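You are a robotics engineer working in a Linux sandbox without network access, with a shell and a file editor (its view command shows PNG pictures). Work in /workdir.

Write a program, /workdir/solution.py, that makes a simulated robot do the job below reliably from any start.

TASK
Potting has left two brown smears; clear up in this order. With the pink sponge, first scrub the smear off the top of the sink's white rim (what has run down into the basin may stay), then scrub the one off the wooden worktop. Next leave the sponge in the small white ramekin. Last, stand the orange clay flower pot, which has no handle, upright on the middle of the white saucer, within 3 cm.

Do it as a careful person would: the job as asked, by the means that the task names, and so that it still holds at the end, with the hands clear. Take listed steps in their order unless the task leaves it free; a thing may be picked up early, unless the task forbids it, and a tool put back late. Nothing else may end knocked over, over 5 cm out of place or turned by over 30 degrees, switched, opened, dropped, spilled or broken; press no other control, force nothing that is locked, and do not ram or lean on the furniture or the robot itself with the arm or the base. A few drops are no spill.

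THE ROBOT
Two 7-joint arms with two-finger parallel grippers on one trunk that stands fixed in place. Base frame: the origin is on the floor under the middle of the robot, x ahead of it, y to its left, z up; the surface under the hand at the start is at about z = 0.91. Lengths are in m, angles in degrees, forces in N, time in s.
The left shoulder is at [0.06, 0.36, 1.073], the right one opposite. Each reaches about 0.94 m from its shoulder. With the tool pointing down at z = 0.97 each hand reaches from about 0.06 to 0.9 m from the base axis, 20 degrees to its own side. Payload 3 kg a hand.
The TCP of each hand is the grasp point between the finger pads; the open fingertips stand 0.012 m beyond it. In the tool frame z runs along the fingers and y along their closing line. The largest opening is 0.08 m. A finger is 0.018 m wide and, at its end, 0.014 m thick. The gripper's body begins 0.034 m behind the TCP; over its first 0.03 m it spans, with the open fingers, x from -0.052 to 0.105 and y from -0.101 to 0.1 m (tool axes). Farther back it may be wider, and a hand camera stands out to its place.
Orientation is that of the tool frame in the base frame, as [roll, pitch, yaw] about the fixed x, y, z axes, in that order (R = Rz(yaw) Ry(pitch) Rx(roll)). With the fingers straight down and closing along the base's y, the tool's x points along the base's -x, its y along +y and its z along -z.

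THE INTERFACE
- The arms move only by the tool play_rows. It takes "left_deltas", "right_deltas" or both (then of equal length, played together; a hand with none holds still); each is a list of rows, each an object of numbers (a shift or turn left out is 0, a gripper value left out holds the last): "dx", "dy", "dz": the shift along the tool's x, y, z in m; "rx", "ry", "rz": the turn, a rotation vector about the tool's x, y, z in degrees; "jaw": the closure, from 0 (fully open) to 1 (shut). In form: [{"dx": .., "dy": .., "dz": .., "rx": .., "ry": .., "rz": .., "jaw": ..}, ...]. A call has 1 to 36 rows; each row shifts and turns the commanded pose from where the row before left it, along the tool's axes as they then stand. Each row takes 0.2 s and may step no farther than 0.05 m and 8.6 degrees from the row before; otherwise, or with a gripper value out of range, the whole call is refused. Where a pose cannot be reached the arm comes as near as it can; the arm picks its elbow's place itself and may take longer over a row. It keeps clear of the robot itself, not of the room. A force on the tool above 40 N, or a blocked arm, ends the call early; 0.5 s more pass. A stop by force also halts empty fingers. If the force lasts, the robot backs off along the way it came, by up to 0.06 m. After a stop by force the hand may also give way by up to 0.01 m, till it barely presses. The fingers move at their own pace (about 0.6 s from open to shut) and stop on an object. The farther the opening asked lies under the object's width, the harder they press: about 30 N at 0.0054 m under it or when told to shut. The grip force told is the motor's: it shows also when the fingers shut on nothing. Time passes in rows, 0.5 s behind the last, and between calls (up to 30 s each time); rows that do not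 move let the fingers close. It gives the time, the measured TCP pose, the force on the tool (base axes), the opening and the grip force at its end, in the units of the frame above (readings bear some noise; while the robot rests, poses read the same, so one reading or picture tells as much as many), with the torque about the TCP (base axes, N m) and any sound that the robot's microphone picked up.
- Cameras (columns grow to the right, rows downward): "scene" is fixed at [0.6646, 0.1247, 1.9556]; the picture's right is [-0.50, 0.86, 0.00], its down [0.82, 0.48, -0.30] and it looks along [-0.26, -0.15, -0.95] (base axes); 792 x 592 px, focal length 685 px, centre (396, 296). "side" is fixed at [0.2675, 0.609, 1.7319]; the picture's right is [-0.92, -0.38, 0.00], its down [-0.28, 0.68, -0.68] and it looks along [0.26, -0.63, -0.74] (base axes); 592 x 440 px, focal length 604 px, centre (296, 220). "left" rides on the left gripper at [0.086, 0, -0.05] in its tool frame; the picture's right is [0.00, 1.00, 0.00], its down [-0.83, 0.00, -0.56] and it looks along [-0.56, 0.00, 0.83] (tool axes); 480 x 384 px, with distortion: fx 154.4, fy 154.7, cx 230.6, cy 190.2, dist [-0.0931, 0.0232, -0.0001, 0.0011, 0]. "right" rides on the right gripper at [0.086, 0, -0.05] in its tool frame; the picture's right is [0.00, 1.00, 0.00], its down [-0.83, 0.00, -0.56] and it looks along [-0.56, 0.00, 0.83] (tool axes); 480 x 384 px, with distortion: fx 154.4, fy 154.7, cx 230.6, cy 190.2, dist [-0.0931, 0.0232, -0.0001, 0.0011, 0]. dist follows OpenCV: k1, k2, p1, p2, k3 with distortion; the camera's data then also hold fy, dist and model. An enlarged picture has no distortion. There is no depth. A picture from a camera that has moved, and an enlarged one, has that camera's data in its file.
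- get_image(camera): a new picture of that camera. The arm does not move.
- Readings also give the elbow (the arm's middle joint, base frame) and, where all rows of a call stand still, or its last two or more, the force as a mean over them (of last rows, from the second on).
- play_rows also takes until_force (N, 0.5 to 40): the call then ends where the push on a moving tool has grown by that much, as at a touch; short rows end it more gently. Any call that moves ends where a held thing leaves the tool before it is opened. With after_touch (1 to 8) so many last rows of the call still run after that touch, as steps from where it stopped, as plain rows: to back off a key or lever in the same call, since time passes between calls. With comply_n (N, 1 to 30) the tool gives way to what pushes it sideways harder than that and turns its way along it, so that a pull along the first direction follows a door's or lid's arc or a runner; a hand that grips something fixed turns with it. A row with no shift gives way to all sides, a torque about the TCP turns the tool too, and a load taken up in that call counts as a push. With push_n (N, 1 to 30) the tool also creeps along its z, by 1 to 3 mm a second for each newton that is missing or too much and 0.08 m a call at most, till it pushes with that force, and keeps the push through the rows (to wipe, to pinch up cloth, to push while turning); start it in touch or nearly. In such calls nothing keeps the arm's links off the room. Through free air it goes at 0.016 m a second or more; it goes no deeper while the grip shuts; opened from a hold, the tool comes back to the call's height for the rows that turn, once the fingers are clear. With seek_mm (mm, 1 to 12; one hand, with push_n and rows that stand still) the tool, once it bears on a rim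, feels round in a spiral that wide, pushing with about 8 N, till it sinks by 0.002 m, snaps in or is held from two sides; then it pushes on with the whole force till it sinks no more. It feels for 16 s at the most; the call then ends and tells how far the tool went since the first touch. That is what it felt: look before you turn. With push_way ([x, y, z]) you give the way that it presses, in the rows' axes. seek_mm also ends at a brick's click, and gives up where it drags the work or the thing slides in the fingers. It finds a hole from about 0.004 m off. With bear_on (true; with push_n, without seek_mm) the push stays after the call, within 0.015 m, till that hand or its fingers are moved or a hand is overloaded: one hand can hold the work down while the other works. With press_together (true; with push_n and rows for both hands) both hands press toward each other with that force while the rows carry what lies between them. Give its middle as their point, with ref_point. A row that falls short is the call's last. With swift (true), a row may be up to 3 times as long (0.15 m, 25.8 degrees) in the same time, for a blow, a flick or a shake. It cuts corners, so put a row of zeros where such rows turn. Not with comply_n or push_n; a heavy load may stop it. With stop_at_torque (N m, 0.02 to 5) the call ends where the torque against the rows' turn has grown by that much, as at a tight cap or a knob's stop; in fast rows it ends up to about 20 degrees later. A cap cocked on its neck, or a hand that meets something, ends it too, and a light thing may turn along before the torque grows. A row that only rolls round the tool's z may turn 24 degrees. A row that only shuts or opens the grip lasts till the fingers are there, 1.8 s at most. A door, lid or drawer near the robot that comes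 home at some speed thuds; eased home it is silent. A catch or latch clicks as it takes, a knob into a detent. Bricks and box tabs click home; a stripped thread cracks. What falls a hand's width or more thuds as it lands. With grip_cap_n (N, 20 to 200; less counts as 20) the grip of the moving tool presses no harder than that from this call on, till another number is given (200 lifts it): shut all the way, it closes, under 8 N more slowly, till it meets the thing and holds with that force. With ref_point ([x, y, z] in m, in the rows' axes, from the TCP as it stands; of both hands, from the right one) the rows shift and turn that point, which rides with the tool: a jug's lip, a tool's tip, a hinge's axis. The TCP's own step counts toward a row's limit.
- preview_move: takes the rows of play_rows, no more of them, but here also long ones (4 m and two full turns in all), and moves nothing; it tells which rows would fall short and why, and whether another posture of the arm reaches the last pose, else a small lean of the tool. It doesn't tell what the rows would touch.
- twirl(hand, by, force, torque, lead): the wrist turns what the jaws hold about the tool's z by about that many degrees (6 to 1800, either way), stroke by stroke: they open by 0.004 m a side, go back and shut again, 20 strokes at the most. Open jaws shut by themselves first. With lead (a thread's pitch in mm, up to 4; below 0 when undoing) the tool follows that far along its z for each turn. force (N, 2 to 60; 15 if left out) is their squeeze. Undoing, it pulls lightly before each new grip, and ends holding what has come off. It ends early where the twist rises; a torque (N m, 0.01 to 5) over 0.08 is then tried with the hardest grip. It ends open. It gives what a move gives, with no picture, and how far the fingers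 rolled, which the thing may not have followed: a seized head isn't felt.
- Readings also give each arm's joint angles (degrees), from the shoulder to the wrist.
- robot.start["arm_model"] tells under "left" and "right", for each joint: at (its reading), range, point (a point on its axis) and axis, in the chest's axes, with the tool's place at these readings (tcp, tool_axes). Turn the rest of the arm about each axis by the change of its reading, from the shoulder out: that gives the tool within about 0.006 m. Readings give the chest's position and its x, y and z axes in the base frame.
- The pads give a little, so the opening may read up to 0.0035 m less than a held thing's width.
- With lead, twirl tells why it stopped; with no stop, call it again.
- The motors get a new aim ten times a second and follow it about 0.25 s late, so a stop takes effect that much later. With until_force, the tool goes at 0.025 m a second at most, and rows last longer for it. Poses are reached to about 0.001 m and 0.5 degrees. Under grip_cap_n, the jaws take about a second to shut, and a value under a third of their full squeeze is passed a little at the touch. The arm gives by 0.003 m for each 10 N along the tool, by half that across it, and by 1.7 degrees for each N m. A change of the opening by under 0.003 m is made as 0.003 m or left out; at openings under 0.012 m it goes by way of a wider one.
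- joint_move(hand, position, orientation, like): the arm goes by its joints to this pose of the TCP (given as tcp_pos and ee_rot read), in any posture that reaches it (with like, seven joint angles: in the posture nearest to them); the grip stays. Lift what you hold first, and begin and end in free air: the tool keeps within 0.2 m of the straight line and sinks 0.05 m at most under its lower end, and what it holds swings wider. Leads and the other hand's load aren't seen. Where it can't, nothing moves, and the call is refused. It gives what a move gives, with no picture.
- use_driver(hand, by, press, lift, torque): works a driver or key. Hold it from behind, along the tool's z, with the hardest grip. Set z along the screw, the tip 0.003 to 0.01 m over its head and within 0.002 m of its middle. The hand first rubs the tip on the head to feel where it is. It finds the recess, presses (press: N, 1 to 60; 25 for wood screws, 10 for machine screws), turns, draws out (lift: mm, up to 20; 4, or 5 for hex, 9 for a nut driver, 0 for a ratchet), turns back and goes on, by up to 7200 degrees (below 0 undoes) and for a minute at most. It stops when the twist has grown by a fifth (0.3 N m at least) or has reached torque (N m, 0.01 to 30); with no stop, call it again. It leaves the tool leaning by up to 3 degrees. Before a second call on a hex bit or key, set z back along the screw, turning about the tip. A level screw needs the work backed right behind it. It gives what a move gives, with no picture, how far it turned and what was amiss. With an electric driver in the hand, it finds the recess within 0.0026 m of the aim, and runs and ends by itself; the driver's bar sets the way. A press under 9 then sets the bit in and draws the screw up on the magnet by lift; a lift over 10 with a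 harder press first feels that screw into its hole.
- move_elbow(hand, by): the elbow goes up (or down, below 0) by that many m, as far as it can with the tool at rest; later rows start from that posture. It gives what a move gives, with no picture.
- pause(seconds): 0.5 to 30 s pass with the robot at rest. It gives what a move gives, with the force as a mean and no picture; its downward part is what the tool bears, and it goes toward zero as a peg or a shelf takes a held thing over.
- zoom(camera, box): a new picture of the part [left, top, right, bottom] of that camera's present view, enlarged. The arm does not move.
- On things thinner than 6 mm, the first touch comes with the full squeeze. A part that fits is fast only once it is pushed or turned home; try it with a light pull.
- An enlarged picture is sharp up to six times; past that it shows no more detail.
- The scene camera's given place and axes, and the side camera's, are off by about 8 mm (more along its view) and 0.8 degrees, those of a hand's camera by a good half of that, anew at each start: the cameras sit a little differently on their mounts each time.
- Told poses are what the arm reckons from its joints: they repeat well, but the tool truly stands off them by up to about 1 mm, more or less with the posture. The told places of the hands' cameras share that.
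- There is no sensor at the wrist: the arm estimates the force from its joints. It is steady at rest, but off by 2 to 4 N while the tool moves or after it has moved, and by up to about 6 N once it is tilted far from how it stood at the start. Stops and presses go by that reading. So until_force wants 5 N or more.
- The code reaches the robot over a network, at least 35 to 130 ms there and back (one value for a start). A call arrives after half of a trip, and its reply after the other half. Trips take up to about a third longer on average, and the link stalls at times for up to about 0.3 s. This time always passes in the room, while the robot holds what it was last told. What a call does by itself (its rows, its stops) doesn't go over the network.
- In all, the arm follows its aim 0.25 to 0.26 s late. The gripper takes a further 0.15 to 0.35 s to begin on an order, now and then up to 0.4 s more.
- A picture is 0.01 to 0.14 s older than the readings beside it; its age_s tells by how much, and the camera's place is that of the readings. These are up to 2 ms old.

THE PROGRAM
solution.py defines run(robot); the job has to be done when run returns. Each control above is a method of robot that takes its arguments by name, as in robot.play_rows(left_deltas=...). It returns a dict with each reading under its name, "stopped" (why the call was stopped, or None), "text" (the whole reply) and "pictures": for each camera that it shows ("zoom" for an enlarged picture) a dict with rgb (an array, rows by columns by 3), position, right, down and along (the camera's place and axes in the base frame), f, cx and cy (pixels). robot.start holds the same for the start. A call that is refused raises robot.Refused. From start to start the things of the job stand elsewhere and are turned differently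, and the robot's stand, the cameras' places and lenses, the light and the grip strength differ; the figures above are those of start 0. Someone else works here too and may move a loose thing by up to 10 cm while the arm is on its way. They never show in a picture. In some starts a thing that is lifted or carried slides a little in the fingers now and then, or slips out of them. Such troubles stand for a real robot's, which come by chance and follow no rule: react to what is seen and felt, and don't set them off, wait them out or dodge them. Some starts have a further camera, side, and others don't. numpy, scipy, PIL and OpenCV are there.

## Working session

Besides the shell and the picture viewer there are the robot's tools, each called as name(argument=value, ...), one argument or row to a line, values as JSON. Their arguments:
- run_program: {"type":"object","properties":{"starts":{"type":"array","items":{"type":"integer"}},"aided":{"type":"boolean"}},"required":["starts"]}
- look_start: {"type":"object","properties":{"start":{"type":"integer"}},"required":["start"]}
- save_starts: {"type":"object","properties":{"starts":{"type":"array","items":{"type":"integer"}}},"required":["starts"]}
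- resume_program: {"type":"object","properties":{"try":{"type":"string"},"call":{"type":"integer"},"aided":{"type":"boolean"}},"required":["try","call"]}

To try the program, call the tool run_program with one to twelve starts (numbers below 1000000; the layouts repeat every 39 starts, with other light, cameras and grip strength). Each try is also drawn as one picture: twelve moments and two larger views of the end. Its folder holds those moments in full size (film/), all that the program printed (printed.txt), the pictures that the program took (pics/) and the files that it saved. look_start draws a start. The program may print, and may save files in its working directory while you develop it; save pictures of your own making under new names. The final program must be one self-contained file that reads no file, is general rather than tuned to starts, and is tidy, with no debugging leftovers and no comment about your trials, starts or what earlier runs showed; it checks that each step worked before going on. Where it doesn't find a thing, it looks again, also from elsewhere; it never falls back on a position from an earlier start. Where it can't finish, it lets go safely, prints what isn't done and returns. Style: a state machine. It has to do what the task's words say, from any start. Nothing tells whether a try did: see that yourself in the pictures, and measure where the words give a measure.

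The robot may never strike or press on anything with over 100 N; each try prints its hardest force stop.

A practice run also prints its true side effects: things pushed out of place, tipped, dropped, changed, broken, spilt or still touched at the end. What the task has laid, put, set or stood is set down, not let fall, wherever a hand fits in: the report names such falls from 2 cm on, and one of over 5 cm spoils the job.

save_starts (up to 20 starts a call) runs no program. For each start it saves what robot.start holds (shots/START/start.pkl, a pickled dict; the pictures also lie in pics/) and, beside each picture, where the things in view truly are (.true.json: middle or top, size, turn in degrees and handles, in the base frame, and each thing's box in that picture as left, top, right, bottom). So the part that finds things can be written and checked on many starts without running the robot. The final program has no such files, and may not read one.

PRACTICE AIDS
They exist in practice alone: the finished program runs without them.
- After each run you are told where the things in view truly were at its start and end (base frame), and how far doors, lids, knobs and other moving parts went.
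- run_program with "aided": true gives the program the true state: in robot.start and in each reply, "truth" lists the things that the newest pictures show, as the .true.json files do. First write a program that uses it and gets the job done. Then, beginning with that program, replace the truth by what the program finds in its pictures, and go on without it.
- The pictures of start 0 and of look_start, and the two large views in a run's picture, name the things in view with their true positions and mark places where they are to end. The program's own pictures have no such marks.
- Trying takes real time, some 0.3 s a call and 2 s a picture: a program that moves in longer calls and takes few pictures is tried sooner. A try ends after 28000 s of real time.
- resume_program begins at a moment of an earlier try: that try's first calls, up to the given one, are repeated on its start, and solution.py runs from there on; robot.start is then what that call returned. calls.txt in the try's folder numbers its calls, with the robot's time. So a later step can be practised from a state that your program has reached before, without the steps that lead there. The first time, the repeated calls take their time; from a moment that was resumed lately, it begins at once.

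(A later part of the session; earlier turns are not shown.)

run_program(
  starts=[100,101,102,103,104,105,106,107,108,109],
)

```text
start 100: the program ran to its end; ended at 180 s after 138 calls; force stops 0; side effects: none; picture: runs/027_start100/film.png
truly, at the start (base frame, m): pink sponge middle [0.38, -0.02, 0.923]; ramekin middle [0.518, -0.012, 0.933], turned -74.0 degrees; flower pot middle [0.439, -0.147, 0.95], turned -169.0 degrees; saucer middle [0.727, -0.064, 0.92], turned 141.0 degrees; kettle lid middle [0.605, -0.337, 1.125], turned to -0.0 degrees (shut 0.0, open 82.0); tap spout middle [0.712, 0.345, 1.175], turned to 0.0 degrees (shut -50.0, open 50.0); kettle middle [0.595, -0.363, 1.024], turned -110.0 degrees; kettle switch middle [0.496, -0.352, 0.948], turned to 0.0 degrees (shut 0.0, open 14.0); red mug middle [0.356, -0.397, 0.956], turned -70.0 degrees; kettle base middle [0.606, -0.333, 0.921], turned -110.0 degrees; long spoon middle [0.36, -0.28, 0.913], turned -82.0 degrees; kettle plug middle [0.821, -0.45, 1.114], turned -90.0 degrees; kettle socket switch middle [0.829, -0.476, 1.149], turned to 9.0 degrees (shut -9.0, open 9.0); cold tap middle [0.78, 0.274, 0.97], turned to 0.0 degrees (shut 0.0, open 90.0); salad spinner lid middle [0.389, -0.64, 1.051], turned to -0.0 degrees (shut 0.0, open 100.0); sink plug middle [0.78, 0.12, 0.947], turned -90.0 degrees
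truly, at the end (base frame, m): pink sponge middle [0.521, -0.019, 0.932]; ramekin middle [0.52, -0.018, 0.933], turned -74.0 degrees; flower pot middle [0.726, -0.063, 0.959], turned -167.0 degrees; saucer middle [0.727, -0.064, 0.92], turned 141.0 degrees; kettle lid middle [0.605, -0.337, 1.125], turned to -0.0 degrees (shut 0.0, open 82.0); kettle middle [0.595, -0.363, 1.024], turned -110.0 degrees; kettle switch middle [0.496, -0.352, 0.948], turned to 0.0 degrees (shut 0.0, open 14.0); kettle base middle [0.606, -0.333, 0.921], turned -110.0 degrees; long spoon middle [0.36, -0.28, 0.913], turned -82.0 degrees; red mug middle [0.356, -0.397, 0.956], turned -70.0 degrees; tap spout middle [0.712, 0.345, 1.175], turned to 0.0 degrees (shut -50.0, open 50.0); kettle plug middle [0.821, -0.45, 1.114], turned -90.0 degrees
truly, parts that move: kettle lid turns from 0 (shut) to 82 (open) degrees: -0 at the start, -0 to -0 on the way, -0 at the end; tap spout turns from -50 (shut) to 50 (open) degrees: 0 at the start, 0 to 0 on the way, 0 at the end; kettle switch turns from 0 (shut) to 14 (open) degrees: 0 at the start, 0 to 0 on the way, 0 at the end; kettle socket switch turns from -9 (shut) to 9 (open) degrees: 9 at the start, 9 to 9 on the way, 9 at the end; cold tap turns from 0 (shut) to 90 (open) degrees: 0 at the start, 0 to 0 on the way, 0 at the end; salad spinner lid turns from 0 (shut) to 100 (open) degrees: -0 at the start, -0 to -0 on the way, -0 at the end
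CLEAR_THE_WAY
SURVEY
TAKE_SPONGE
SCRUB_RIM
SCRUB_WORKTOP
LEAVE_SPONGE
PRESS_SPONGE_IN
CHECK_SPONGE
PRESS_SPONGE_IN
CHECK_SPONGE
FIND_POT
TAKE_POT
STAND_POT
CHECK_POT
  the pot stands 0 mm off the saucer's middle
WITHDRAW
done: scrub the smear off the sink's rim
done: scrub the smear off the worktop
done: leave the sponge in the ramekin
done: stand the flower pot on the saucer

start 101: the program ran to its end; ended at 177 s after 126 calls; force stops 0; side effects: none; picture: runs/027_start101/film.png
truly, at the start (base frame, m): pink sponge middle [0.38, -0.07, 0.923]; ramekin middle [0.489, -0.093, 0.933], turned -31.0 degrees; flower pot middle [0.48, -0.22, 0.95], turned -90.0 degrees; saucer middle [0.692, -0.175, 0.92], turned 98.0 degrees; kettle lid middle [0.605, -0.387, 1.125], turned to -0.0 degrees (shut 0.0, open 82.0); kettle switch middle [0.496, -0.402, 0.948], turned to 0.0 degrees (shut 0.0, open 14.0); red mug middle [0.356, -0.447, 0.956], turned -70.0 degrees; kettle middle [0.595, -0.413, 1.024], turned -110.0 degrees; long spoon middle [0.36, -0.33, 0.913], turned -82.0 degrees; kettle base middle [0.606, -0.383, 0.921], turned -110.0 degrees; tap spout middle [0.712, 0.295, 1.175], turned to 0.0 degrees (shut -50.0, open 50.0); salad spinner lid middle [0.389, -0.69, 1.051], turned to -0.0 degrees (shut 0.0, open 100.0); salad spinner basket middle [0.39, -0.69, 0.968], turned to -0.0 degrees (shut 0.0, open 360.0); kettle plug middle [0.821, -0.5, 1.114], turned -90.0 degrees; salad spinner middle [0.396, -0.698, 0.98], turned -90.0 degrees; kettle socket switch middle [0.829, -0.526, 1.149], turned to 9.0 degrees (shut -9.0, open 9.0)
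truly, at the end (base frame, m): pink sponge middle [0.489, -0.093, 0.934]; ramekin middle [0.489, -0.093, 0.933], turned -31.0 degrees; flower pot middle [0.692, -0.175, 0.959], turned -92.0 degrees; saucer middle [0.692, -0.176, 0.92], turned 98.0 degrees; kettle lid middle [0.605, -0.387, 1.125], turned to -0.0 degrees (shut 0.0, open 82.0); kettle middle [0.595, -0.413, 1.024], turned -110.0 degrees; kettle switch middle [0.496, -0.402, 0.948], turned to 0.0 degrees (shut 0.0, open 14.0); long spoon middle [0.36, -0.33, 0.913], turned -82.0 degrees; kettle base middle [0.606, -0.383, 0.921], turned -110.0 degrees; red mug middle [0.356, -0.447, 0.956], turned -70.0 degrees; tap spout middle [0.712, 0.295, 1.175], turned to 0.0 degrees (shut -50.0, open 50.0); sink plug middle [0.78, 0.07, 0.947], turned -90.0 degrees; fox planter middle [0.893, 0.037, 1.068], turned -90.0 degrees
truly, parts that move: kettle lid turns from 0 (shut) to 82 (open) degrees: -0 at the start, -0 to -0 on the way, -0 at the end; kettle switch turns from 0 (shut) to 14 (open) degrees: 0 at the start, 0 to 0 on the way, 0 at the end; tap spout turns from -50 (shut) to 50 (open) degrees: 0 at the start, 0 to 0 on the way, 0 at the end; salad spinner lid turns from 0 (shut) to 100 (open) degrees: -0 at the start, -0 to -0 on the way, -0 at the end; salad spinner basket turns from 0 (shut) to 360 (open) degrees: -0 at the start, -0 to -0 on the way, -0 at the end; kettle socket switch turns from -9 (shut) to 9 (open) degrees: 9 at the start, 9 to 9 on the way, 9 at the end; cold tap turns from 0 (shut) to 90 (open) degrees: 0 at the start, 0 to 0 on the way, 0 at the end
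CLEAR_THE_WAY
SURVEY
TAKE_SPONGE
SCRUB_RIM
SCRUB_WORKTOP
LEAVE_SPONGE
PRESS_SPONGE_IN
CHECK_SPONGE
FIND_POT
TAKE_POT
STAND_POT
CHECK_POT
  the pot stands 1 mm off the saucer's middle
WITHDRAW
done: scrub the smear off the sink's rim
done: scrub the smear off the worktop
done: leave the sponge in the ramekin
done: stand the flower pot on the saucer

start 102: the program ran to its end; ended at 191 s after 148 calls; force stops 0; side effects: none; picture: runs/027_start102/film.png
truly, at the start (base frame, m): pink sponge middle [0.38, -0.02, 0.923]; ramekin middle [0.467, -0.015, 0.933], turned -158.0 degrees; flower pot middle [0.48, -0.17, 0.95], turned -90.0 degrees; saucer middle [0.625, -0.088, 0.92], turned -164.0 degrees; kettle lid middle [0.605, -0.337, 1.125], turned to -0.0 degrees (shut 0.0, open 82.0); tap spout middle [0.712, 0.345, 1.175], turned to 0.0 degrees (shut -50.0, open 50.0); kettle middle [0.595, -0.363, 1.024], turned -110.0 degrees; cold tap middle [0.78, 0.274, 0.97], turned to 0.0 degrees (shut 0.0, open 90.0); kettle socket switch middle [0.829, -0.476, 1.149], turned to 9.0 degrees (shut -9.0, open 9.0); kettle plug middle [0.821, -0.45, 1.114], turned -90.0 degrees; kettle switch middle [0.496, -0.352, 0.948], turned to 0.0 degrees (shut 0.0, open 14.0); vinegar cruet middle [0.913, 0.22, 1.085], turned -90.0 degrees; sink plug middle [0.78, 0.12, 0.947], turned -90.0 degrees; fox planter middle [0.893, 0.087, 1.068], turned -90.0 degrees; kettle base middle [0.606, -0.333, 0.921], turned -110.0 degrees; hot tap middle [0.78, 0.416, 0.97], turned to 0.0 degrees (shut 0.0, open 90.0)
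truly, at the end (base frame, m): pink sponge middle [0.465, -0.017, 0.934]; ramekin middle [0.466, -0.016, 0.933], turned -158.0 degrees; flower pot middle [0.626, -0.088, 0.959], turned -92.0 degrees; saucer middle [0.625, -0.088, 0.92], turned -164.0 degrees; kettle lid middle [0.605, -0.337, 1.125], turned to -0.0 degrees (shut 0.0, open 82.0); kettle middle [0.595, -0.363, 1.024], turned -110.0 degrees; kettle switch middle [0.496, -0.352, 0.948], turned to 0.0 degrees (shut 0.0, open 14.0); kettle base middle [0.606, -0.333, 0.921], turned -110.0 degrees; long spoon middle [0.36, -0.28, 0.913], turned -82.0 degrees; red mug middle [0.356, -0.397, 0.956], turned -70.0 degrees; tap spout middle [0.712, 0.345, 1.175], turned to 0.0 degrees (shut -50.0, open 50.0); kettle plug middle [0.821, -0.45, 1.114], turned -90.0 degrees
truly, parts that move: kettle lid turns from 0 (shut) to 82 (open) degrees: -0 at the start, -0 to -0 on the way, -0 at the end; tap spout turns from -50 (shut) to 50 (open) degrees: 0 at the start, 0 to 0 on the way, 0 at the end; cold tap turns from 0 (shut) to 90 (open) degrees: 0 at the start, 0 to 0 on the way, 0 at the end; kettle socket switch turns from -9 (shut) to 9 (open) degrees: 9 at the start, 9 to 9 on the way, 9 at the end; kettle switch turns from 0 (shut) to 14 (open) degrees: 0 at the start, 0 to 0 on the way, 0 at the end; hot tap turns from 0 (shut) to 90 (open) degrees: 0 at the start, 0 to 0 on the way, 0 at the end; salad spinner lid turns from 0 (shut) to 100 (open) degrees: -0 at the start, -0 to -0 on the way, -0 at the end; salad spinner basket turns from 0 (shut) to 360 (open) degrees: -0 at the start, -0 to -0 on the way, -0 at the end
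CLEAR_THE_WAY
SURVEY
TAKE_SPONGE
LAY_SPONGE_DOWN
TAKE_SPONGE
SCRUB_RIM
SCRUB_WORKTOP
LEAVE_SPONGE
PRESS_SPONGE_IN
CHECK_SPONGE
FIND_POT
TAKE_POT
STAND_POT
CHECK_POT
  the pot stands 1 mm off the saucer's middle
WITHDRAW
done: scrub the smear off the sink's rim
done: scrub the smear off the worktop
done: leave the sponge in the ramekin
done: stand the flower pot on the saucer

start 103: the program ran to its end; ended at 188 s after 130 calls; force stops 0; side effects: none; picture: runs/027_start103/film.png
truly, at the start (base frame, m): pink sponge middle [0.43, -0.07, 0.923]; ramekin middle [0.531, -0.06, 0.933], turned 164.0 degrees; flower pot middle [0.463, -0.232, 0.95], turned -95.0 degrees; saucer middle [0.736, -0.116, 0.92], turned 17.0 degrees; kettle lid middle [0.655, -0.387, 1.125], turned to -0.0 degrees (shut 0.0, open 82.0); kettle middle [0.645, -0.413, 1.024], turned -110.0 degrees; kettle switch middle [0.546, -0.402, 0.948], turned to 0.0 degrees (shut 0.0, open 14.0); red mug middle [0.406, -0.447, 0.956], turned -70.0 degrees; tap spout middle [0.762, 0.295, 1.175], turned to 0.0 degrees (shut -50.0, open 50.0); kettle base middle [0.656, -0.383, 0.921], turned -110.0 degrees; long spoon middle [0.41, -0.33, 0.913], turned -82.0 degrees; salad spinner lid middle [0.439, -0.69, 1.051], turned to -0.0 degrees (shut 0.0, open 100.0); kettle plug middle [0.871, -0.5, 1.114], turned -90.0 degrees; kettle socket switch middle [0.879, -0.526, 1.149], turned to 9.0 degrees (shut -9.0, open 9.0); salad spinner basket middle [0.44, -0.69, 0.968], turned to -0.0 degrees (shut 0.0, open 360.0); kettle cord middle [0.837, -0.481, 0.963]
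truly, at the end (base frame, m): pink sponge middle [0.531, -0.06, 0.934]; ramekin middle [0.531, -0.059, 0.933], turned 164.0 degrees; flower pot middle [0.737, -0.115, 0.959], turned -93.0 degrees; saucer middle [0.736, -0.116, 0.92], turned 17.0 degrees; kettle lid middle [0.655, -0.387, 1.125], turned to -0.0 degrees (shut 0.0, open 82.0); kettle middle [0.645, -0.413, 1.024], turned -110.0 degrees; long spoon middle [0.41, -0.33, 0.913], turned -82.0 degrees; kettle switch middle [0.546, -0.402, 0.948], turned to 0.0 degrees (shut 0.0, open 14.0); kettle base middle [0.656, -0.383, 0.921], turned -110.0 degrees; red mug middle [0.406, -0.447, 0.956], turned -70.0 degrees
truly, parts that move: kettle lid turns from 0 (shut) to 82 (open) degrees: -0 at the start, -0 to -0 on the way, -0 at the end; kettle switch turns from 0 (shut) to 14 (open) degrees: 0 at the start, 0 to 0 on the way, 0 at the end; tap spout turns from -50 (shut) to 50 (open) degrees: 0 at the start, 0 to 0 on the way, 0 at the end; salad spinner lid turns from 0 (shut) to 100 (open) degrees: -0 at the start, -0 to -0 on the way, -0 at the end; kettle socket switch turns from -9 (shut) to 9 (open) degrees: 9 at the start, 9 to 9 on the way, 9 at the end; salad spinner basket turns from 0 (shut) to 360 (open) degrees: -0 at the start, -0 to -0 on the way, -0 at the end; cold tap turns from 0 (shut) to 90 (open) degrees: 0 at the start, 0 to 0 on the way, 0 at the end
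CLEAR_THE_WAY
SURVEY
TAKE_SPONGE
SCRUB_RIM
SCRUB_WORKTOP
LEAVE_SPONGE
PRESS_SPONGE_IN
CHECK_SPONGE
FIND_POT
TAKE_POT
STAND_POT
CHECK_POT
  the pot stands 1 mm off the saucer's middle
WITHDRAW
done: scrub the smear off the sink's rim
done: scrub the smear off the worktop
done: leave the sponge in the ramekin
done: stand the flower pot on the saucer

start 104: the program ran to its end; ended at 201 s after 153 calls; force stops 0; side effects: none; picture: runs/027_start104/film.png
truly, at the start (base frame, m): pink sponge middle [0.38, 0.03, 0.923]; ramekin middle [0.469, 0.01, 0.933], turned -95.0 degrees; flower pot middle [0.4, -0.12, 0.95], turned -1.0 degrees; saucer middle [0.709, -0.071, 0.92], turned 178.0 degrees; kettle lid middle [0.605, -0.287, 1.125], turned to -0.0 degrees (shut 0.0, open 82.0); tap spout middle [0.712, 0.395, 1.175], turned to 0.0 degrees (shut -50.0, open 50.0); kettle middle [0.595, -0.313, 1.024], turned -110.0 degrees; kettle plug middle [0.821, -0.4, 1.114], turned -90.0 degrees; kettle socket switch middle [0.829, -0.426, 1.149], turned to 9.0 degrees (shut -9.0, open 9.0); kettle switch middle [0.496, -0.302, 0.948], turned to 0.0 degrees (shut 0.0, open 14.0); kettle base middle [0.606, -0.283, 0.921], turned -110.0 degrees; kettle cord middle [0.787, -0.381, 0.963]; sugar canister lid middle [0.74, -0.56, 1.055], turned -90.0 degrees; cold tap middle [0.78, 0.324, 0.97], turned to 0.0 degrees (shut 0.0, open 90.0); red mug middle [0.356, -0.348, 0.956], turned -70.0 degrees; sink plug middle [0.78, 0.17, 0.947], turned -90.0 degrees
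truly, at the end (base frame, m): pink sponge middle [0.468, 0.013, 0.933]; ramekin middle [0.468, 0.014, 0.933], turned -95.0 degrees; flower pot middle [0.709, -0.071, 0.959], turned -3.0 degrees; saucer middle [0.709, -0.071, 0.92], turned 178.0 degrees; kettle lid middle [0.605, -0.287, 1.125], turned to -0.0 degrees (shut 0.0, open 82.0); kettle middle [0.595, -0.313, 1.024], turned -110.0 degrees; kettle switch middle [0.496, -0.302, 0.948], turned to 0.0 degrees (shut 0.0, open 14.0); kettle base middle [0.606, -0.283, 0.921], turned -110.0 degrees; long spoon middle [0.36, -0.23, 0.913], turned -82.0 degrees; red mug middle [0.356, -0.348, 0.956], turned -70.0 degrees; kettle plug middle [0.821, -0.4, 1.114], turned -90.0 degrees; tap spout middle [0.712, 0.395, 1.175], turned to 0.0 degrees (shut -50.0, open 50.0); kettle socket switch middle [0.829, -0.426, 1.149], turned to 9.0 degrees (shut -9.0, open 9.0); kettle cord middle [0.787, -0.381, 0.963]
truly, parts that move: kettle lid turns from 0 (shut) to 82 (open) degrees: -0 at the start, -0 to -0 on the way, -0 at the end; tap spout turns from -50 (shut) to 50 (open) degrees: 0 at the start, 0 to 0 on the way, 0 at the end; kettle socket switch turns from -9 (shut) to 9 (open) degrees: 9 at the start, 9 to 9 on the way, 9 at the end; kettle switch turns from 0 (shut) to 14 (open) degrees: 0 at the start, 0 to 0 on the way, 0 at the end; cold tap turns from 0 (shut) to 90 (open) degrees: 0 at the start, 0 to 0 on the way, 0 at the end; salad spinner lid turns from 0 (shut) to 100 (open) degrees: -0 at the start, -0 to -0 on the way, -0 at the end; salad spinner basket turns from 0 (shut) to 360 (open) degrees: -0 at the start, -0 to -0 on the way, -0 at the end
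CLEAR_THE_WAY
SURVEY
TAKE_SPONGE
LAY_SPONGE_DOWN
TAKE_SPONGE
SCRUB_RIM
SCRUB_WORKTOP
LEAVE_SPONGE
PRESS_SPONGE_IN
CHECK_SPONGE
FIND_POT
TAKE_POT
STAND_POT
CHECK_POT
  the pot stands 1 mm off the saucer's middle
WITHDRAW
done: scrub the smear off the sink's rim
done: scrub the smear off the worktop
done: leave the sponge in the ramekin
done: stand the flower pot on the saucer

start 105: the program ran to its end; ended at 181 s after 131 calls; force stops 0; side effects: none; picture: runs/027_start105/film.png
truly, at the start (base frame, m): pink sponge middle [0.43, -0.07, 0.923]; ramekin middle [0.54, -0.042, 0.933], turned -20.0 degrees; flower pot middle [0.477, -0.201, 0.95], turned -14.0 degrees; saucer middle [0.756, -0.073, 0.92], turned -96.0 degrees; kettle lid middle [0.655, -0.387, 1.125], turned to -0.0 degrees (shut 0.0, open 82.0); kettle middle [0.645, -0.413, 1.024], turned -110.0 degrees; kettle switch middle [0.546, -0.402, 0.948], turned to 0.0 degrees (shut 0.0, open 14.0); red mug middle [0.406, -0.447, 0.956], turned -70.0 degrees; long spoon middle [0.41, -0.33, 0.913], turned -82.0 degrees; kettle base middle [0.656, -0.383, 0.921], turned -110.0 degrees; tap spout middle [0.762, 0.295, 1.175], turned to 0.0 degrees (shut -50.0, open 50.0); salad spinner lid middle [0.439, -0.69, 1.051], turned to -0.0 degrees (shut 0.0, open 100.0); kettle plug middle [0.871, -0.5, 1.114], turned -90.0 degrees; salad spinner basket middle [0.44, -0.69, 0.968], turned to -0.0 degrees (shut 0.0, open 360.0); kettle socket switch middle [0.879, -0.526, 1.149], turned to 9.0 degrees (shut -9.0, open 9.0); kettle cord middle [0.837, -0.481, 0.963]
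truly, at the end (base frame, m): pink sponge middle [0.539, -0.043, 0.934]; ramekin middle [0.539, -0.042, 0.933], turned -20.0 degrees; flower pot middle [0.756, -0.072, 0.959], turned -6.0 degrees; saucer middle [0.756, -0.073, 0.92], turned -96.0 degrees; kettle lid middle [0.655, -0.387, 1.125], turned to -0.0 degrees (shut 0.0, open 82.0); kettle middle [0.645, -0.413, 1.024], turned -110.0 degrees; long spoon middle [0.41, -0.33, 0.913], turned -82.0 degrees; kettle switch middle [0.546, -0.402, 0.948], turned to 0.0 degrees (shut 0.0, open 14.0); kettle base middle [0.656, -0.383, 0.921], turned -110.0 degrees; red mug middle [0.406, -0.447, 0.956], turned -70.0 degrees
truly, parts that move: kettle lid turns from 0 (shut) to 82 (open) degrees: -0 at the start, -0 to -0 on the way, -0 at the end; kettle switch turns from 0 (shut) to 14 (open) degrees: 0 at the start, 0 to 0 on the way, 0 at the end; tap spout turns from -50 (shut) to 50 (open) degrees: 0 at the start, 0 to 0 on the way, 0 at the end; salad spinner lid turns from 0 (shut) to 100 (open) degrees: -0 at the start, -0 to -0 on the way, -0 at the end; salad spinner basket turns from 0 (shut) to 360 (open) degrees: -0 at the start, -0 to -0 on the way, -0 at the end; kettle socket switch turns from -9 (shut) to 9 (open) degrees: 9 at the start, 9 to 9 on the way, 9 at the end; cold tap turns from 0 (shut) to 90 (open) degrees: 0 at the start, 0 to 0 on the way, 0 at the end; hot tap turns from 0 (shut) to 90 (open) degrees: 0 at the start, 0 to 0 on the way, 0 at the end
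CLEAR_THE_WAY
SURVEY
TAKE_SPONGE
SCRUB_RIM
SCRUB_WORKTOP
LEAVE_SPONGE
PRESS_SPONGE_IN
CHECK_SPONGE
FIND_POT
TAKE_POT
STAND_POT
CHECK_POT
  the pot stands 1 mm off the saucer's middle
WITHDRAW
done: scrub the smear off the sink's rim
done: scrub the smear off the worktop
done: leave the sponge in the ramekin
done: stand the flower pot on the saucer

start 106: the program ran to its end; ended at 203 s after 159 calls; force stops 0; side effects: none; picture: runs/027_start106/film.png
truly, at the start (base frame, m): pink sponge middle [0.43, -0.07, 0.923]; ramekin middle [0.529, -0.078, 0.933], turned -104.0 degrees; flower pot middle [0.59, -0.193, 0.95], turned 177.0 degrees; saucer middle [0.823, -0.141, 0.92], turned -87.0 degrees; kettle lid middle [0.655, -0.387, 1.125], turned to -0.0 degrees (shut 0.0, open 82.0); kettle middle [0.645, -0.413, 1.024], turned -110.0 degrees; kettle switch middle [0.546, -0.402, 0.948], turned to 0.0 degrees (shut 0.0, open 14.0); red mug middle [0.406, -0.447, 0.956], turned -70.0 degrees; kettle base middle [0.656, -0.383, 0.921], turned -110.0 degrees; long spoon middle [0.41, -0.33, 0.913], turned -82.0 degrees; tap spout middle [0.762, 0.295, 1.175], turned to 0.0 degrees (shut -50.0, open 50.0); kettle plug middle [0.871, -0.5, 1.114], turned -90.0 degrees; salad spinner lid middle [0.439, -0.69, 1.051], turned to -0.0 degrees (shut 0.0, open 100.0); kettle socket switch middle [0.879, -0.526, 1.149], turned to 9.0 degrees (shut -9.0, open 9.0); kettle cord middle [0.837, -0.481, 0.963]; salad spinner basket middle [0.44, -0.69, 0.968], turned to -0.0 degrees (shut 0.0, open 360.0)
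truly, at the end (base frame, m): pink sponge middle [0.53, -0.078, 0.934]; ramekin middle [0.53, -0.077, 0.933], turned -105.0 degrees; flower pot middle [0.822, -0.14, 0.959], turned -173.0 degrees; saucer middle [0.823, -0.141, 0.92], turned -87.0 degrees; kettle lid middle [0.655, -0.387, 1.125], turned to -0.0 degrees (shut 0.0, open 82.0); kettle middle [0.645, -0.413, 1.024], turned -110.0 degrees; long spoon middle [0.41, -0.33, 0.913], turned -82.0 degrees; kettle switch middle [0.546, -0.402, 0.948], turned to 0.0 degrees (shut 0.0, open 14.0); kettle base middle [0.656, -0.383, 0.921], turned -110.0 degrees; red mug middle [0.406, -0.447, 0.956], turned -70.0 degrees
truly, parts that move: kettle lid turns from 0 (shut) to 82 (open) degrees: -0 at the start, -0 to -0 on the way, -0 at the end; kettle switch turns from 0 (shut) to 14 (open) degrees: 0 at the start, 0 to 0 on the way, 0 at the end; tap spout turns from -50 (shut) to 50 (open) degrees: 0 at the start, 0 to 0 on the way, 0 at the end; salad spinner lid turns from 0 (shut) to 100 (open) degrees: -0 at the start, -0 to -0 on the way, -0 at the end; kettle socket switch turns from -9 (shut) to 9 (open) degrees: 9 at the start, 9 to 9 on the way, 9 at the end; salad spinner basket turns from 0 (shut) to 360 (open) degrees: -0 at the start, -0 to -0 on the way, -0 at the end; cold tap turns from 0 (shut) to 90 (open) degrees: 0 at the start, 0 to 0 on the way, 0 at the end
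CLEAR_THE_WAY
SURVEY
TAKE_SPONGE
LAY_SPONGE_DOWN
TAKE_SPONGE
SCRUB_RIM
SCRUB_WORKTOP
LEAVE_SPONGE
PRESS_SPONGE_IN
CHECK_SPONGE
  setback: the flower pot has left its place
RECOVER
FIND_AGAIN
CHECK_SPONGE
FIND_POT
TAKE_POT
STAND_POT
CHECK_POT
  the pot stands 2 mm off the saucer's middle
WITHDRAW
done: scrub the smear off the sink's rim
done: scrub the smear off the worktop
done: leave the sponge in the ramekin
done: stand the flower pot on the saucer

start 107: the program ran to its end; ended at 170 s after 127 calls; force stops 0; side effects: none; picture: runs/027_start107/film.png
truly, at the start (base frame, m): pink sponge middle [0.43, -0.02, 0.923]; ramekin middle [0.555, 0.006, 0.933], turned 49.0 degrees; flower pot middle [0.515, -0.121, 0.95], turned -97.0 degrees; saucer middle [0.758, -0.045, 0.92], turned -176.0 degrees; kettle lid middle [0.655, -0.337, 1.125], turned to -0.0 degrees (shut 0.0, open 82.0); tap spout middle [0.762, 0.345, 1.175], turned to 0.0 degrees (shut -50.0, open 50.0); kettle switch middle [0.546, -0.352, 0.948], turned to 0.0 degrees (shut 0.0, open 14.0); red mug middle [0.406, -0.397, 0.956], turned -70.0 degrees; kettle middle [0.645, -0.363, 1.024], turned -110.0 degrees; long spoon middle [0.41, -0.28, 0.913], turned -82.0 degrees; kettle base middle [0.656, -0.333, 0.921], turned -110.0 degrees; salad spinner lid middle [0.439, -0.64, 1.051], turned to -0.0 degrees (shut 0.0, open 100.0); cold tap middle [0.83, 0.274, 0.97], turned to 0.0 degrees (shut 0.0, open 90.0); salad spinner basket middle [0.44, -0.64, 0.968], turned to -0.0 degrees (shut 0.0, open 360.0); sink plug middle [0.83, 0.12, 0.947], turned -90.0 degrees; hand soap pump middle [0.791, 0.545, 1.083], slid to -0.0 (shut 0.0, open 0.016)
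truly, at the end (base frame, m): pink sponge middle [0.555, 0.007, 0.933]; ramekin middle [0.555, 0.007, 0.933], turned 48.0 degrees; flower pot middle [0.757, -0.044, 0.959], turned -93.0 degrees; saucer middle [0.758, -0.045, 0.92], turned -176.0 degrees; kettle lid middle [0.655, -0.337, 1.125], turned to -0.0 degrees (shut 0.0, open 82.0); kettle middle [0.645, -0.363, 1.024], turned -110.0 degrees; kettle switch middle [0.546, -0.352, 0.948], turned to 0.0 degrees (shut 0.0, open 14.0); long spoon middle [0.41, -0.28, 0.913], turned -82.0 degrees; red mug middle [0.406, -0.397, 0.956], turned -70.0 degrees; kettle base middle [0.656, -0.333, 0.921], turned -110.0 degrees
truly, parts that move: kettle lid turns from 0 (shut) to 82 (open) degrees: -0 at the start, -0 to -0 on the way, -0 at the end; tap spout turns from -50 (shut) to 50 (open) degrees: 0 at the start, 0 to 0 on the way, 0 at the end; kettle switch turns from 0 (shut) to 14 (open) degrees: 0 at the start, 0 to 0 on the way, 0 at the end; salad spinner lid turns from 0 (shut) to 100 (open) degrees: -0 at the start, -0 to -0 on the way, -0 at the end; cold tap turns from 0 (shut) to 90 (open) degrees: 0 at the start, 0 to 0 on the way, 0 at the end; salad spinner basket turns from 0 (shut) to 360 (open) degrees: -0 at the start, -0 to -0 on the way, -0 at the end; hand soap pump slides from 0 (shut) to 16 (open) mm: -0 at the start, -0 to -0 on the way, -0 at the end; kettle socket switch turns from -9 (shut) to 9 (open) degrees: 9 at the start, 9 to 9 on the way, 9 at the end
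CLEAR_THE_WAY
SURVEY
TAKE_SPONGE
SCRUB_RIM
SCRUB_WORKTOP
LEAVE_SPONGE
PRESS_SPONGE_IN
CHECK_SPONGE
FIND_POT
TAKE_POT
STAND_POT
CHECK_POT
  the pot stands 1 mm off the saucer's middle
WITHDRAW
done: scrub the smear off the sink's rim
done: scrub the smear off the worktop
done: leave the sponge in the ramekin
done: stand the flower pot on the saucer

start 108: the program ran to its end; ended at 231 s after 192 calls; force stops 0; side effects: none; picture: runs/027_start108/film.png
truly, at the start (base frame, m): pink sponge middle [0.38, -0.12, 0.923]; ramekin middle [0.46, -0.118, 0.933], turned -91.0 degrees; flower pot middle [0.403, -0.237, 0.95], turned 83.0 degrees; saucer middle [0.679, -0.23, 0.92], turned -92.0 degrees; kettle lid middle [0.605, -0.437, 1.125], turned to -0.0 degrees (shut 0.0, open 82.0); tap spout middle [0.712, 0.245, 1.175], turned to 0.0 degrees (shut -50.0, open 50.0); kettle switch middle [0.496, -0.452, 0.948], turned to 0.0 degrees (shut 0.0, open 14.0); red mug middle [0.356, -0.498, 0.956], turned -70.0 degrees; kettle middle [0.595, -0.463, 1.024], turned -110.0 degrees; long spoon middle [0.36, -0.38, 0.913], turned -82.0 degrees; kettle base middle [0.606, -0.433, 0.921], turned -110.0 degrees; sink plug middle [0.78, 0.02, 0.947], turned -90.0 degrees; cold tap middle [0.78, 0.174, 0.97], turned to 0.0 degrees (shut 0.0, open 90.0); fox planter middle [0.893, -0.013, 1.068], turned -90.0 degrees
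truly, at the end (base frame, m): pink sponge middle [0.461, -0.118, 0.934]; ramekin middle [0.46, -0.117, 0.933], turned -92.0 degrees; flower pot middle [0.678, -0.228, 0.959], turned 87.0 degrees; saucer middle [0.679, -0.229, 0.92], turned -90.0 degrees; kettle lid middle [0.605, -0.437, 1.125], turned to -0.0 degrees (shut 0.0, open 82.0); kettle middle [0.595, -0.463, 1.024], turned -110.0 degrees; kettle switch middle [0.496, -0.452, 0.948], turned to 0.0 degrees (shut 0.0, open 14.0); long spoon middle [0.36, -0.38, 0.913], turned -82.0 degrees; sink plug middle [0.78, 0.02, 0.947], turned -90.0 degrees; kettle base middle [0.606, -0.433, 0.921], turned -110.0 degrees; fox planter middle [0.893, -0.013, 1.068], turned -90.0 degrees; tap spout middle [0.712, 0.245, 1.175], turned to 0.0 degrees (shut -50.0, open 50.0)
truly, parts that move: kettle lid turns from 0 (shut) to 82 (open) degrees: -0 at the start, -0 to -0 on the way, -0 at the end; tap spout turns from -50 (shut) to 50 (open) degrees: 0 at the start, 0 to 0 on the way, 0 at the end; kettle switch turns from 0 (shut) to 14 (open) degrees: 0 at the start, 0 to 0 on the way, 0 at the end; cold tap turns from 0 (shut) to 90 (open) degrees: 0 at the start, 0 to 0 on the way, 0 at the end; hot tap turns from 0 (shut) to 90 (open) degrees: 0 at the start, 0 to 0 on the way, 0 at the end; salad spinner lid turns from 0 (shut) to 100 (open) degrees: -0 at the start, -0 to -0 on the way, -0 at the end; kettle socket switch turns from -9 (shut) to 9 (open) degrees: 9 at the start, 9 to 9 on the way, 9 at the end
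CLEAR_THE_WAY
SURVEY
TAKE_SPONGE
  setback: there is no room for the hand
RECOVER
FIND_POT
TAKE_POT
SET_POT_ASIDE
TAKE_SPONGE
LAY_SPONGE_DOWN
TAKE_SPONGE
SCRUB_RIM
SCRUB_WORKTOP
LEAVE_SPONGE
PRESS_SPONGE_IN
CHECK_SPONGE
FIND_POT
TAKE_POT
STAND_POT
  setback: the pot has slid in the fingers
RECOVER
STAND_POT
CHECK_POT
  the pot stands 2 mm off the saucer's middle
WITHDRAW
done: scrub the smear off the sink's rim
done: scrub the smear off the worktop
done: leave the sponge in the ramekin
done: stand the flower pot on the saucer

start 109: the program ran to its end; ended at 194 s after 151 calls; force stops 0; side effects: none; picture: runs/027_start109/film.png
truly, at the start (base frame, m): pink sponge middle [0.43, -0.02, 0.923]; ramekin middle [0.527, -0.002, 0.933], turned -20.0 degrees; flower pot middle [0.53, -0.17, 0.95], turned -90.0 degrees; saucer middle [0.712, -0.097, 0.92], turned -62.0 degrees; kettle lid middle [0.655, -0.337, 1.125], turned to -0.0 degrees (shut 0.0, open 82.0); kettle switch middle [0.546, -0.352, 0.948], turned to 0.0 degrees (shut 0.0, open 14.0); red mug middle [0.406, -0.398, 0.956], turned -70.0 degrees; kettle middle [0.645, -0.363, 1.024], turned -110.0 degrees; long spoon middle [0.41, -0.28, 0.913], turned -82.0 degrees; tap spout middle [0.762, 0.345, 1.175], turned to 0.0 degrees (shut -50.0, open 50.0); kettle base middle [0.656, -0.333, 0.921], turned -110.0 degrees; salad spinner lid middle [0.438, -0.64, 1.051], turned to -0.0 degrees (shut 0.0, open 100.0); salad spinner basket middle [0.44, -0.64, 0.968], turned to -0.0 degrees (shut 0.0, open 360.0); salad spinner middle [0.446, -0.649, 0.98], turned -90.0 degrees; kettle plug middle [0.871, -0.45, 1.114], turned -90.0 degrees; kettle socket switch middle [0.879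, -0.476, 1.149], turned to 9.0 degrees (shut -9.0, open 9.0)
truly, at the end (base frame, m): pink sponge middle [0.527, -0.003, 0.934]; ramekin middle [0.527, -0.002, 0.933], turned -20.0 degrees; flower pot middle [0.711, -0.097, 0.959], turned -92.0 degrees; saucer middle [0.712, -0.097, 0.92], turned -62.0 degrees; kettle lid middle [0.655, -0.337, 1.125], turned to -0.0 degrees (shut 0.0, open 82.0); kettle middle [0.645, -0.363, 1.024], turned -110.0 degrees; kettle switch middle [0.546, -0.352, 0.948], turned to 0.0 degrees (shut 0.0, open 14.0); long spoon middle [0.41, -0.28, 0.913], turned -82.0 degrees; red mug middle [0.406, -0.398, 0.956], turned -70.0 degrees; kettle base middle [0.656, -0.333, 0.921], turned -110.0 degrees
truly, parts that move: kettle lid turns from 0 (shut) to 82 (open) degrees: -0 at the start, -0 to -0 on the way, -0 at the end; kettle switch turns from 0 (shut) to 14 (open) degrees: 0 at the start, 0 to 0 on the way, 0 at the end; tap spout turns from -50 (shut) to 50 (open) degrees: 0 at the start, 0 to 0 on the way, 0 at the end; salad spinner lid turns from 0 (shut) to 100 (open) degrees: -0 at the start, -0 to -0 on the way, -0 at the end; salad spinner basket turns from 0 (shut) to 360 (open) degrees: -0 at the start, -0 to -0 on the way, -0 at the end; kettle socket switch turns from -9 (shut) to 9 (open) degrees: 9 at the start, 9 to 9 on the way, 9 at the end; cold tap turns from 0 (shut) to 90 (open) degrees: 0 at the start, 0 to 0 on the way, 0 at the end
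CLEAR_THE_WAY
SURVEY
TAKE_SPONGE
LAY_SPONGE_DOWN
TAKE_SPONGE
SCRUB_RIM
SCRUB_WORKTOP
LEAVE_SPONGE
PRESS_SPONGE_IN
CHECK_SPONGE
FIND_POT
TAKE_POT
STAND_POT
CHECK_POT
  the pot stands 2 mm off the saucer's middle
WITHDRAW
done: scrub the smear off the sink's rim
done: scrub the smear off the worktop
done: leave the sponge in the ramekin
done: stand the flower pot on the saucer
```

```bash
cd /workdir
python3 dev/ba.py runs/027_start{100..109} && python3 - <<'E'
import cv2,numpy as np,glob
a=cv2.imread('view/v.png')[:,:800]
ends=[]
for s in range(100,110):
    im=cv2.imread(sorted(glob.glob(f'runs/027_start{s}/pics/*_right.png'))[-1])[0:150,120:440]
    ends.append(cv2.resize(im,(427,200)))
a=np.hstack([a,np.vstack(ends)])
cv2.imwrite('view/v.png',cv2.resize(a,None,fx=0.75,fy=0.75,interpolation=cv2.INTER_AREA))
E
md5sum solution.py; cmp solution.py runs/027_start109/solution.py && echo same
```

```text
34793d5a7faf4c32eaa210ba78bd5bb9  solution.py
same
```

View /workdir/view/v.png

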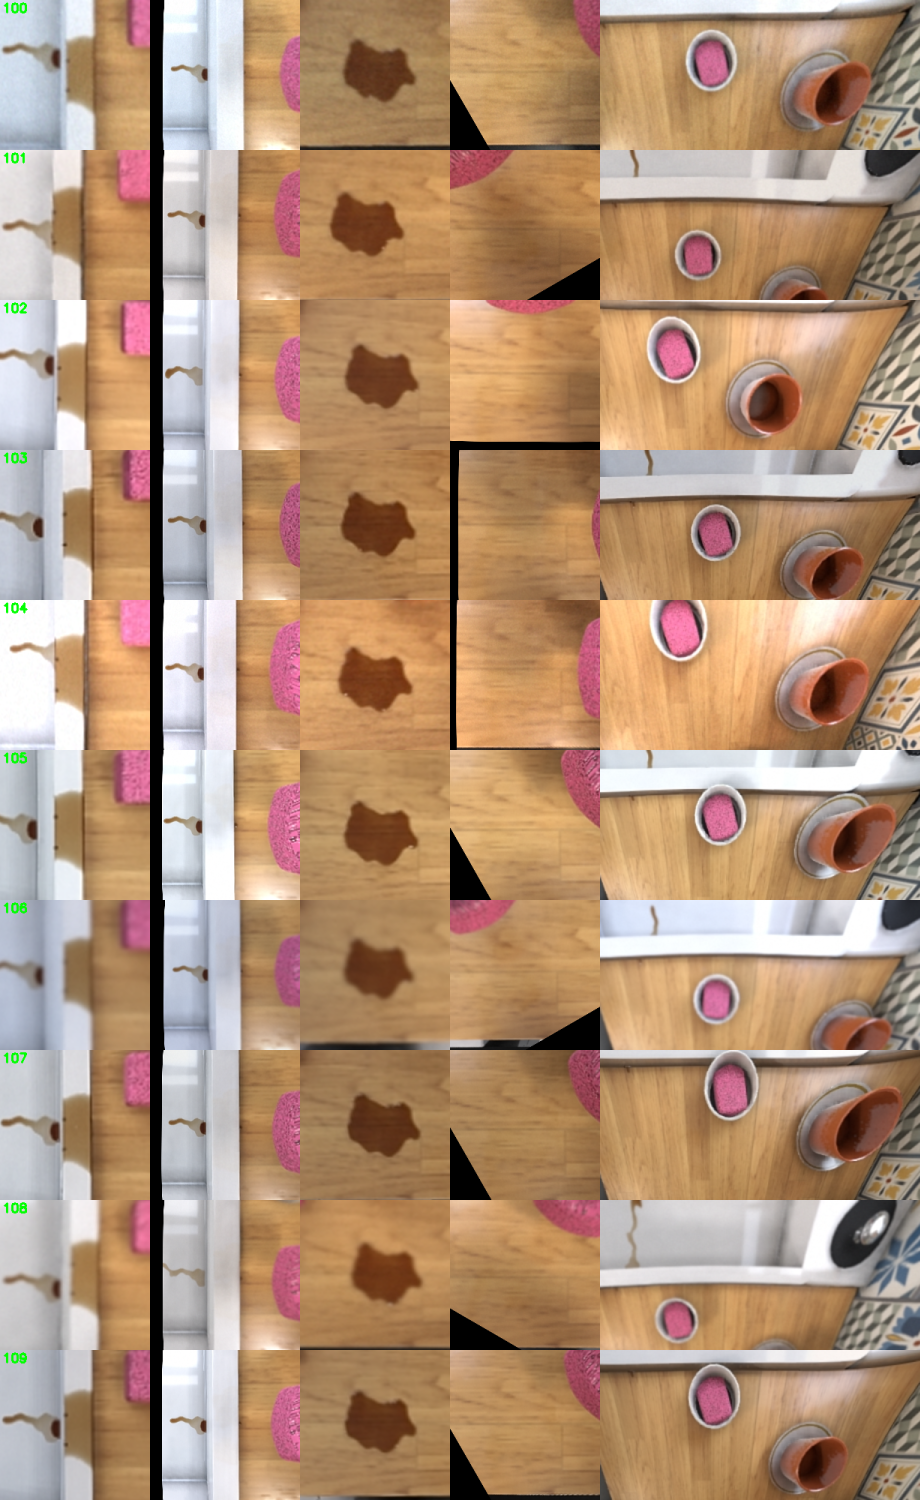

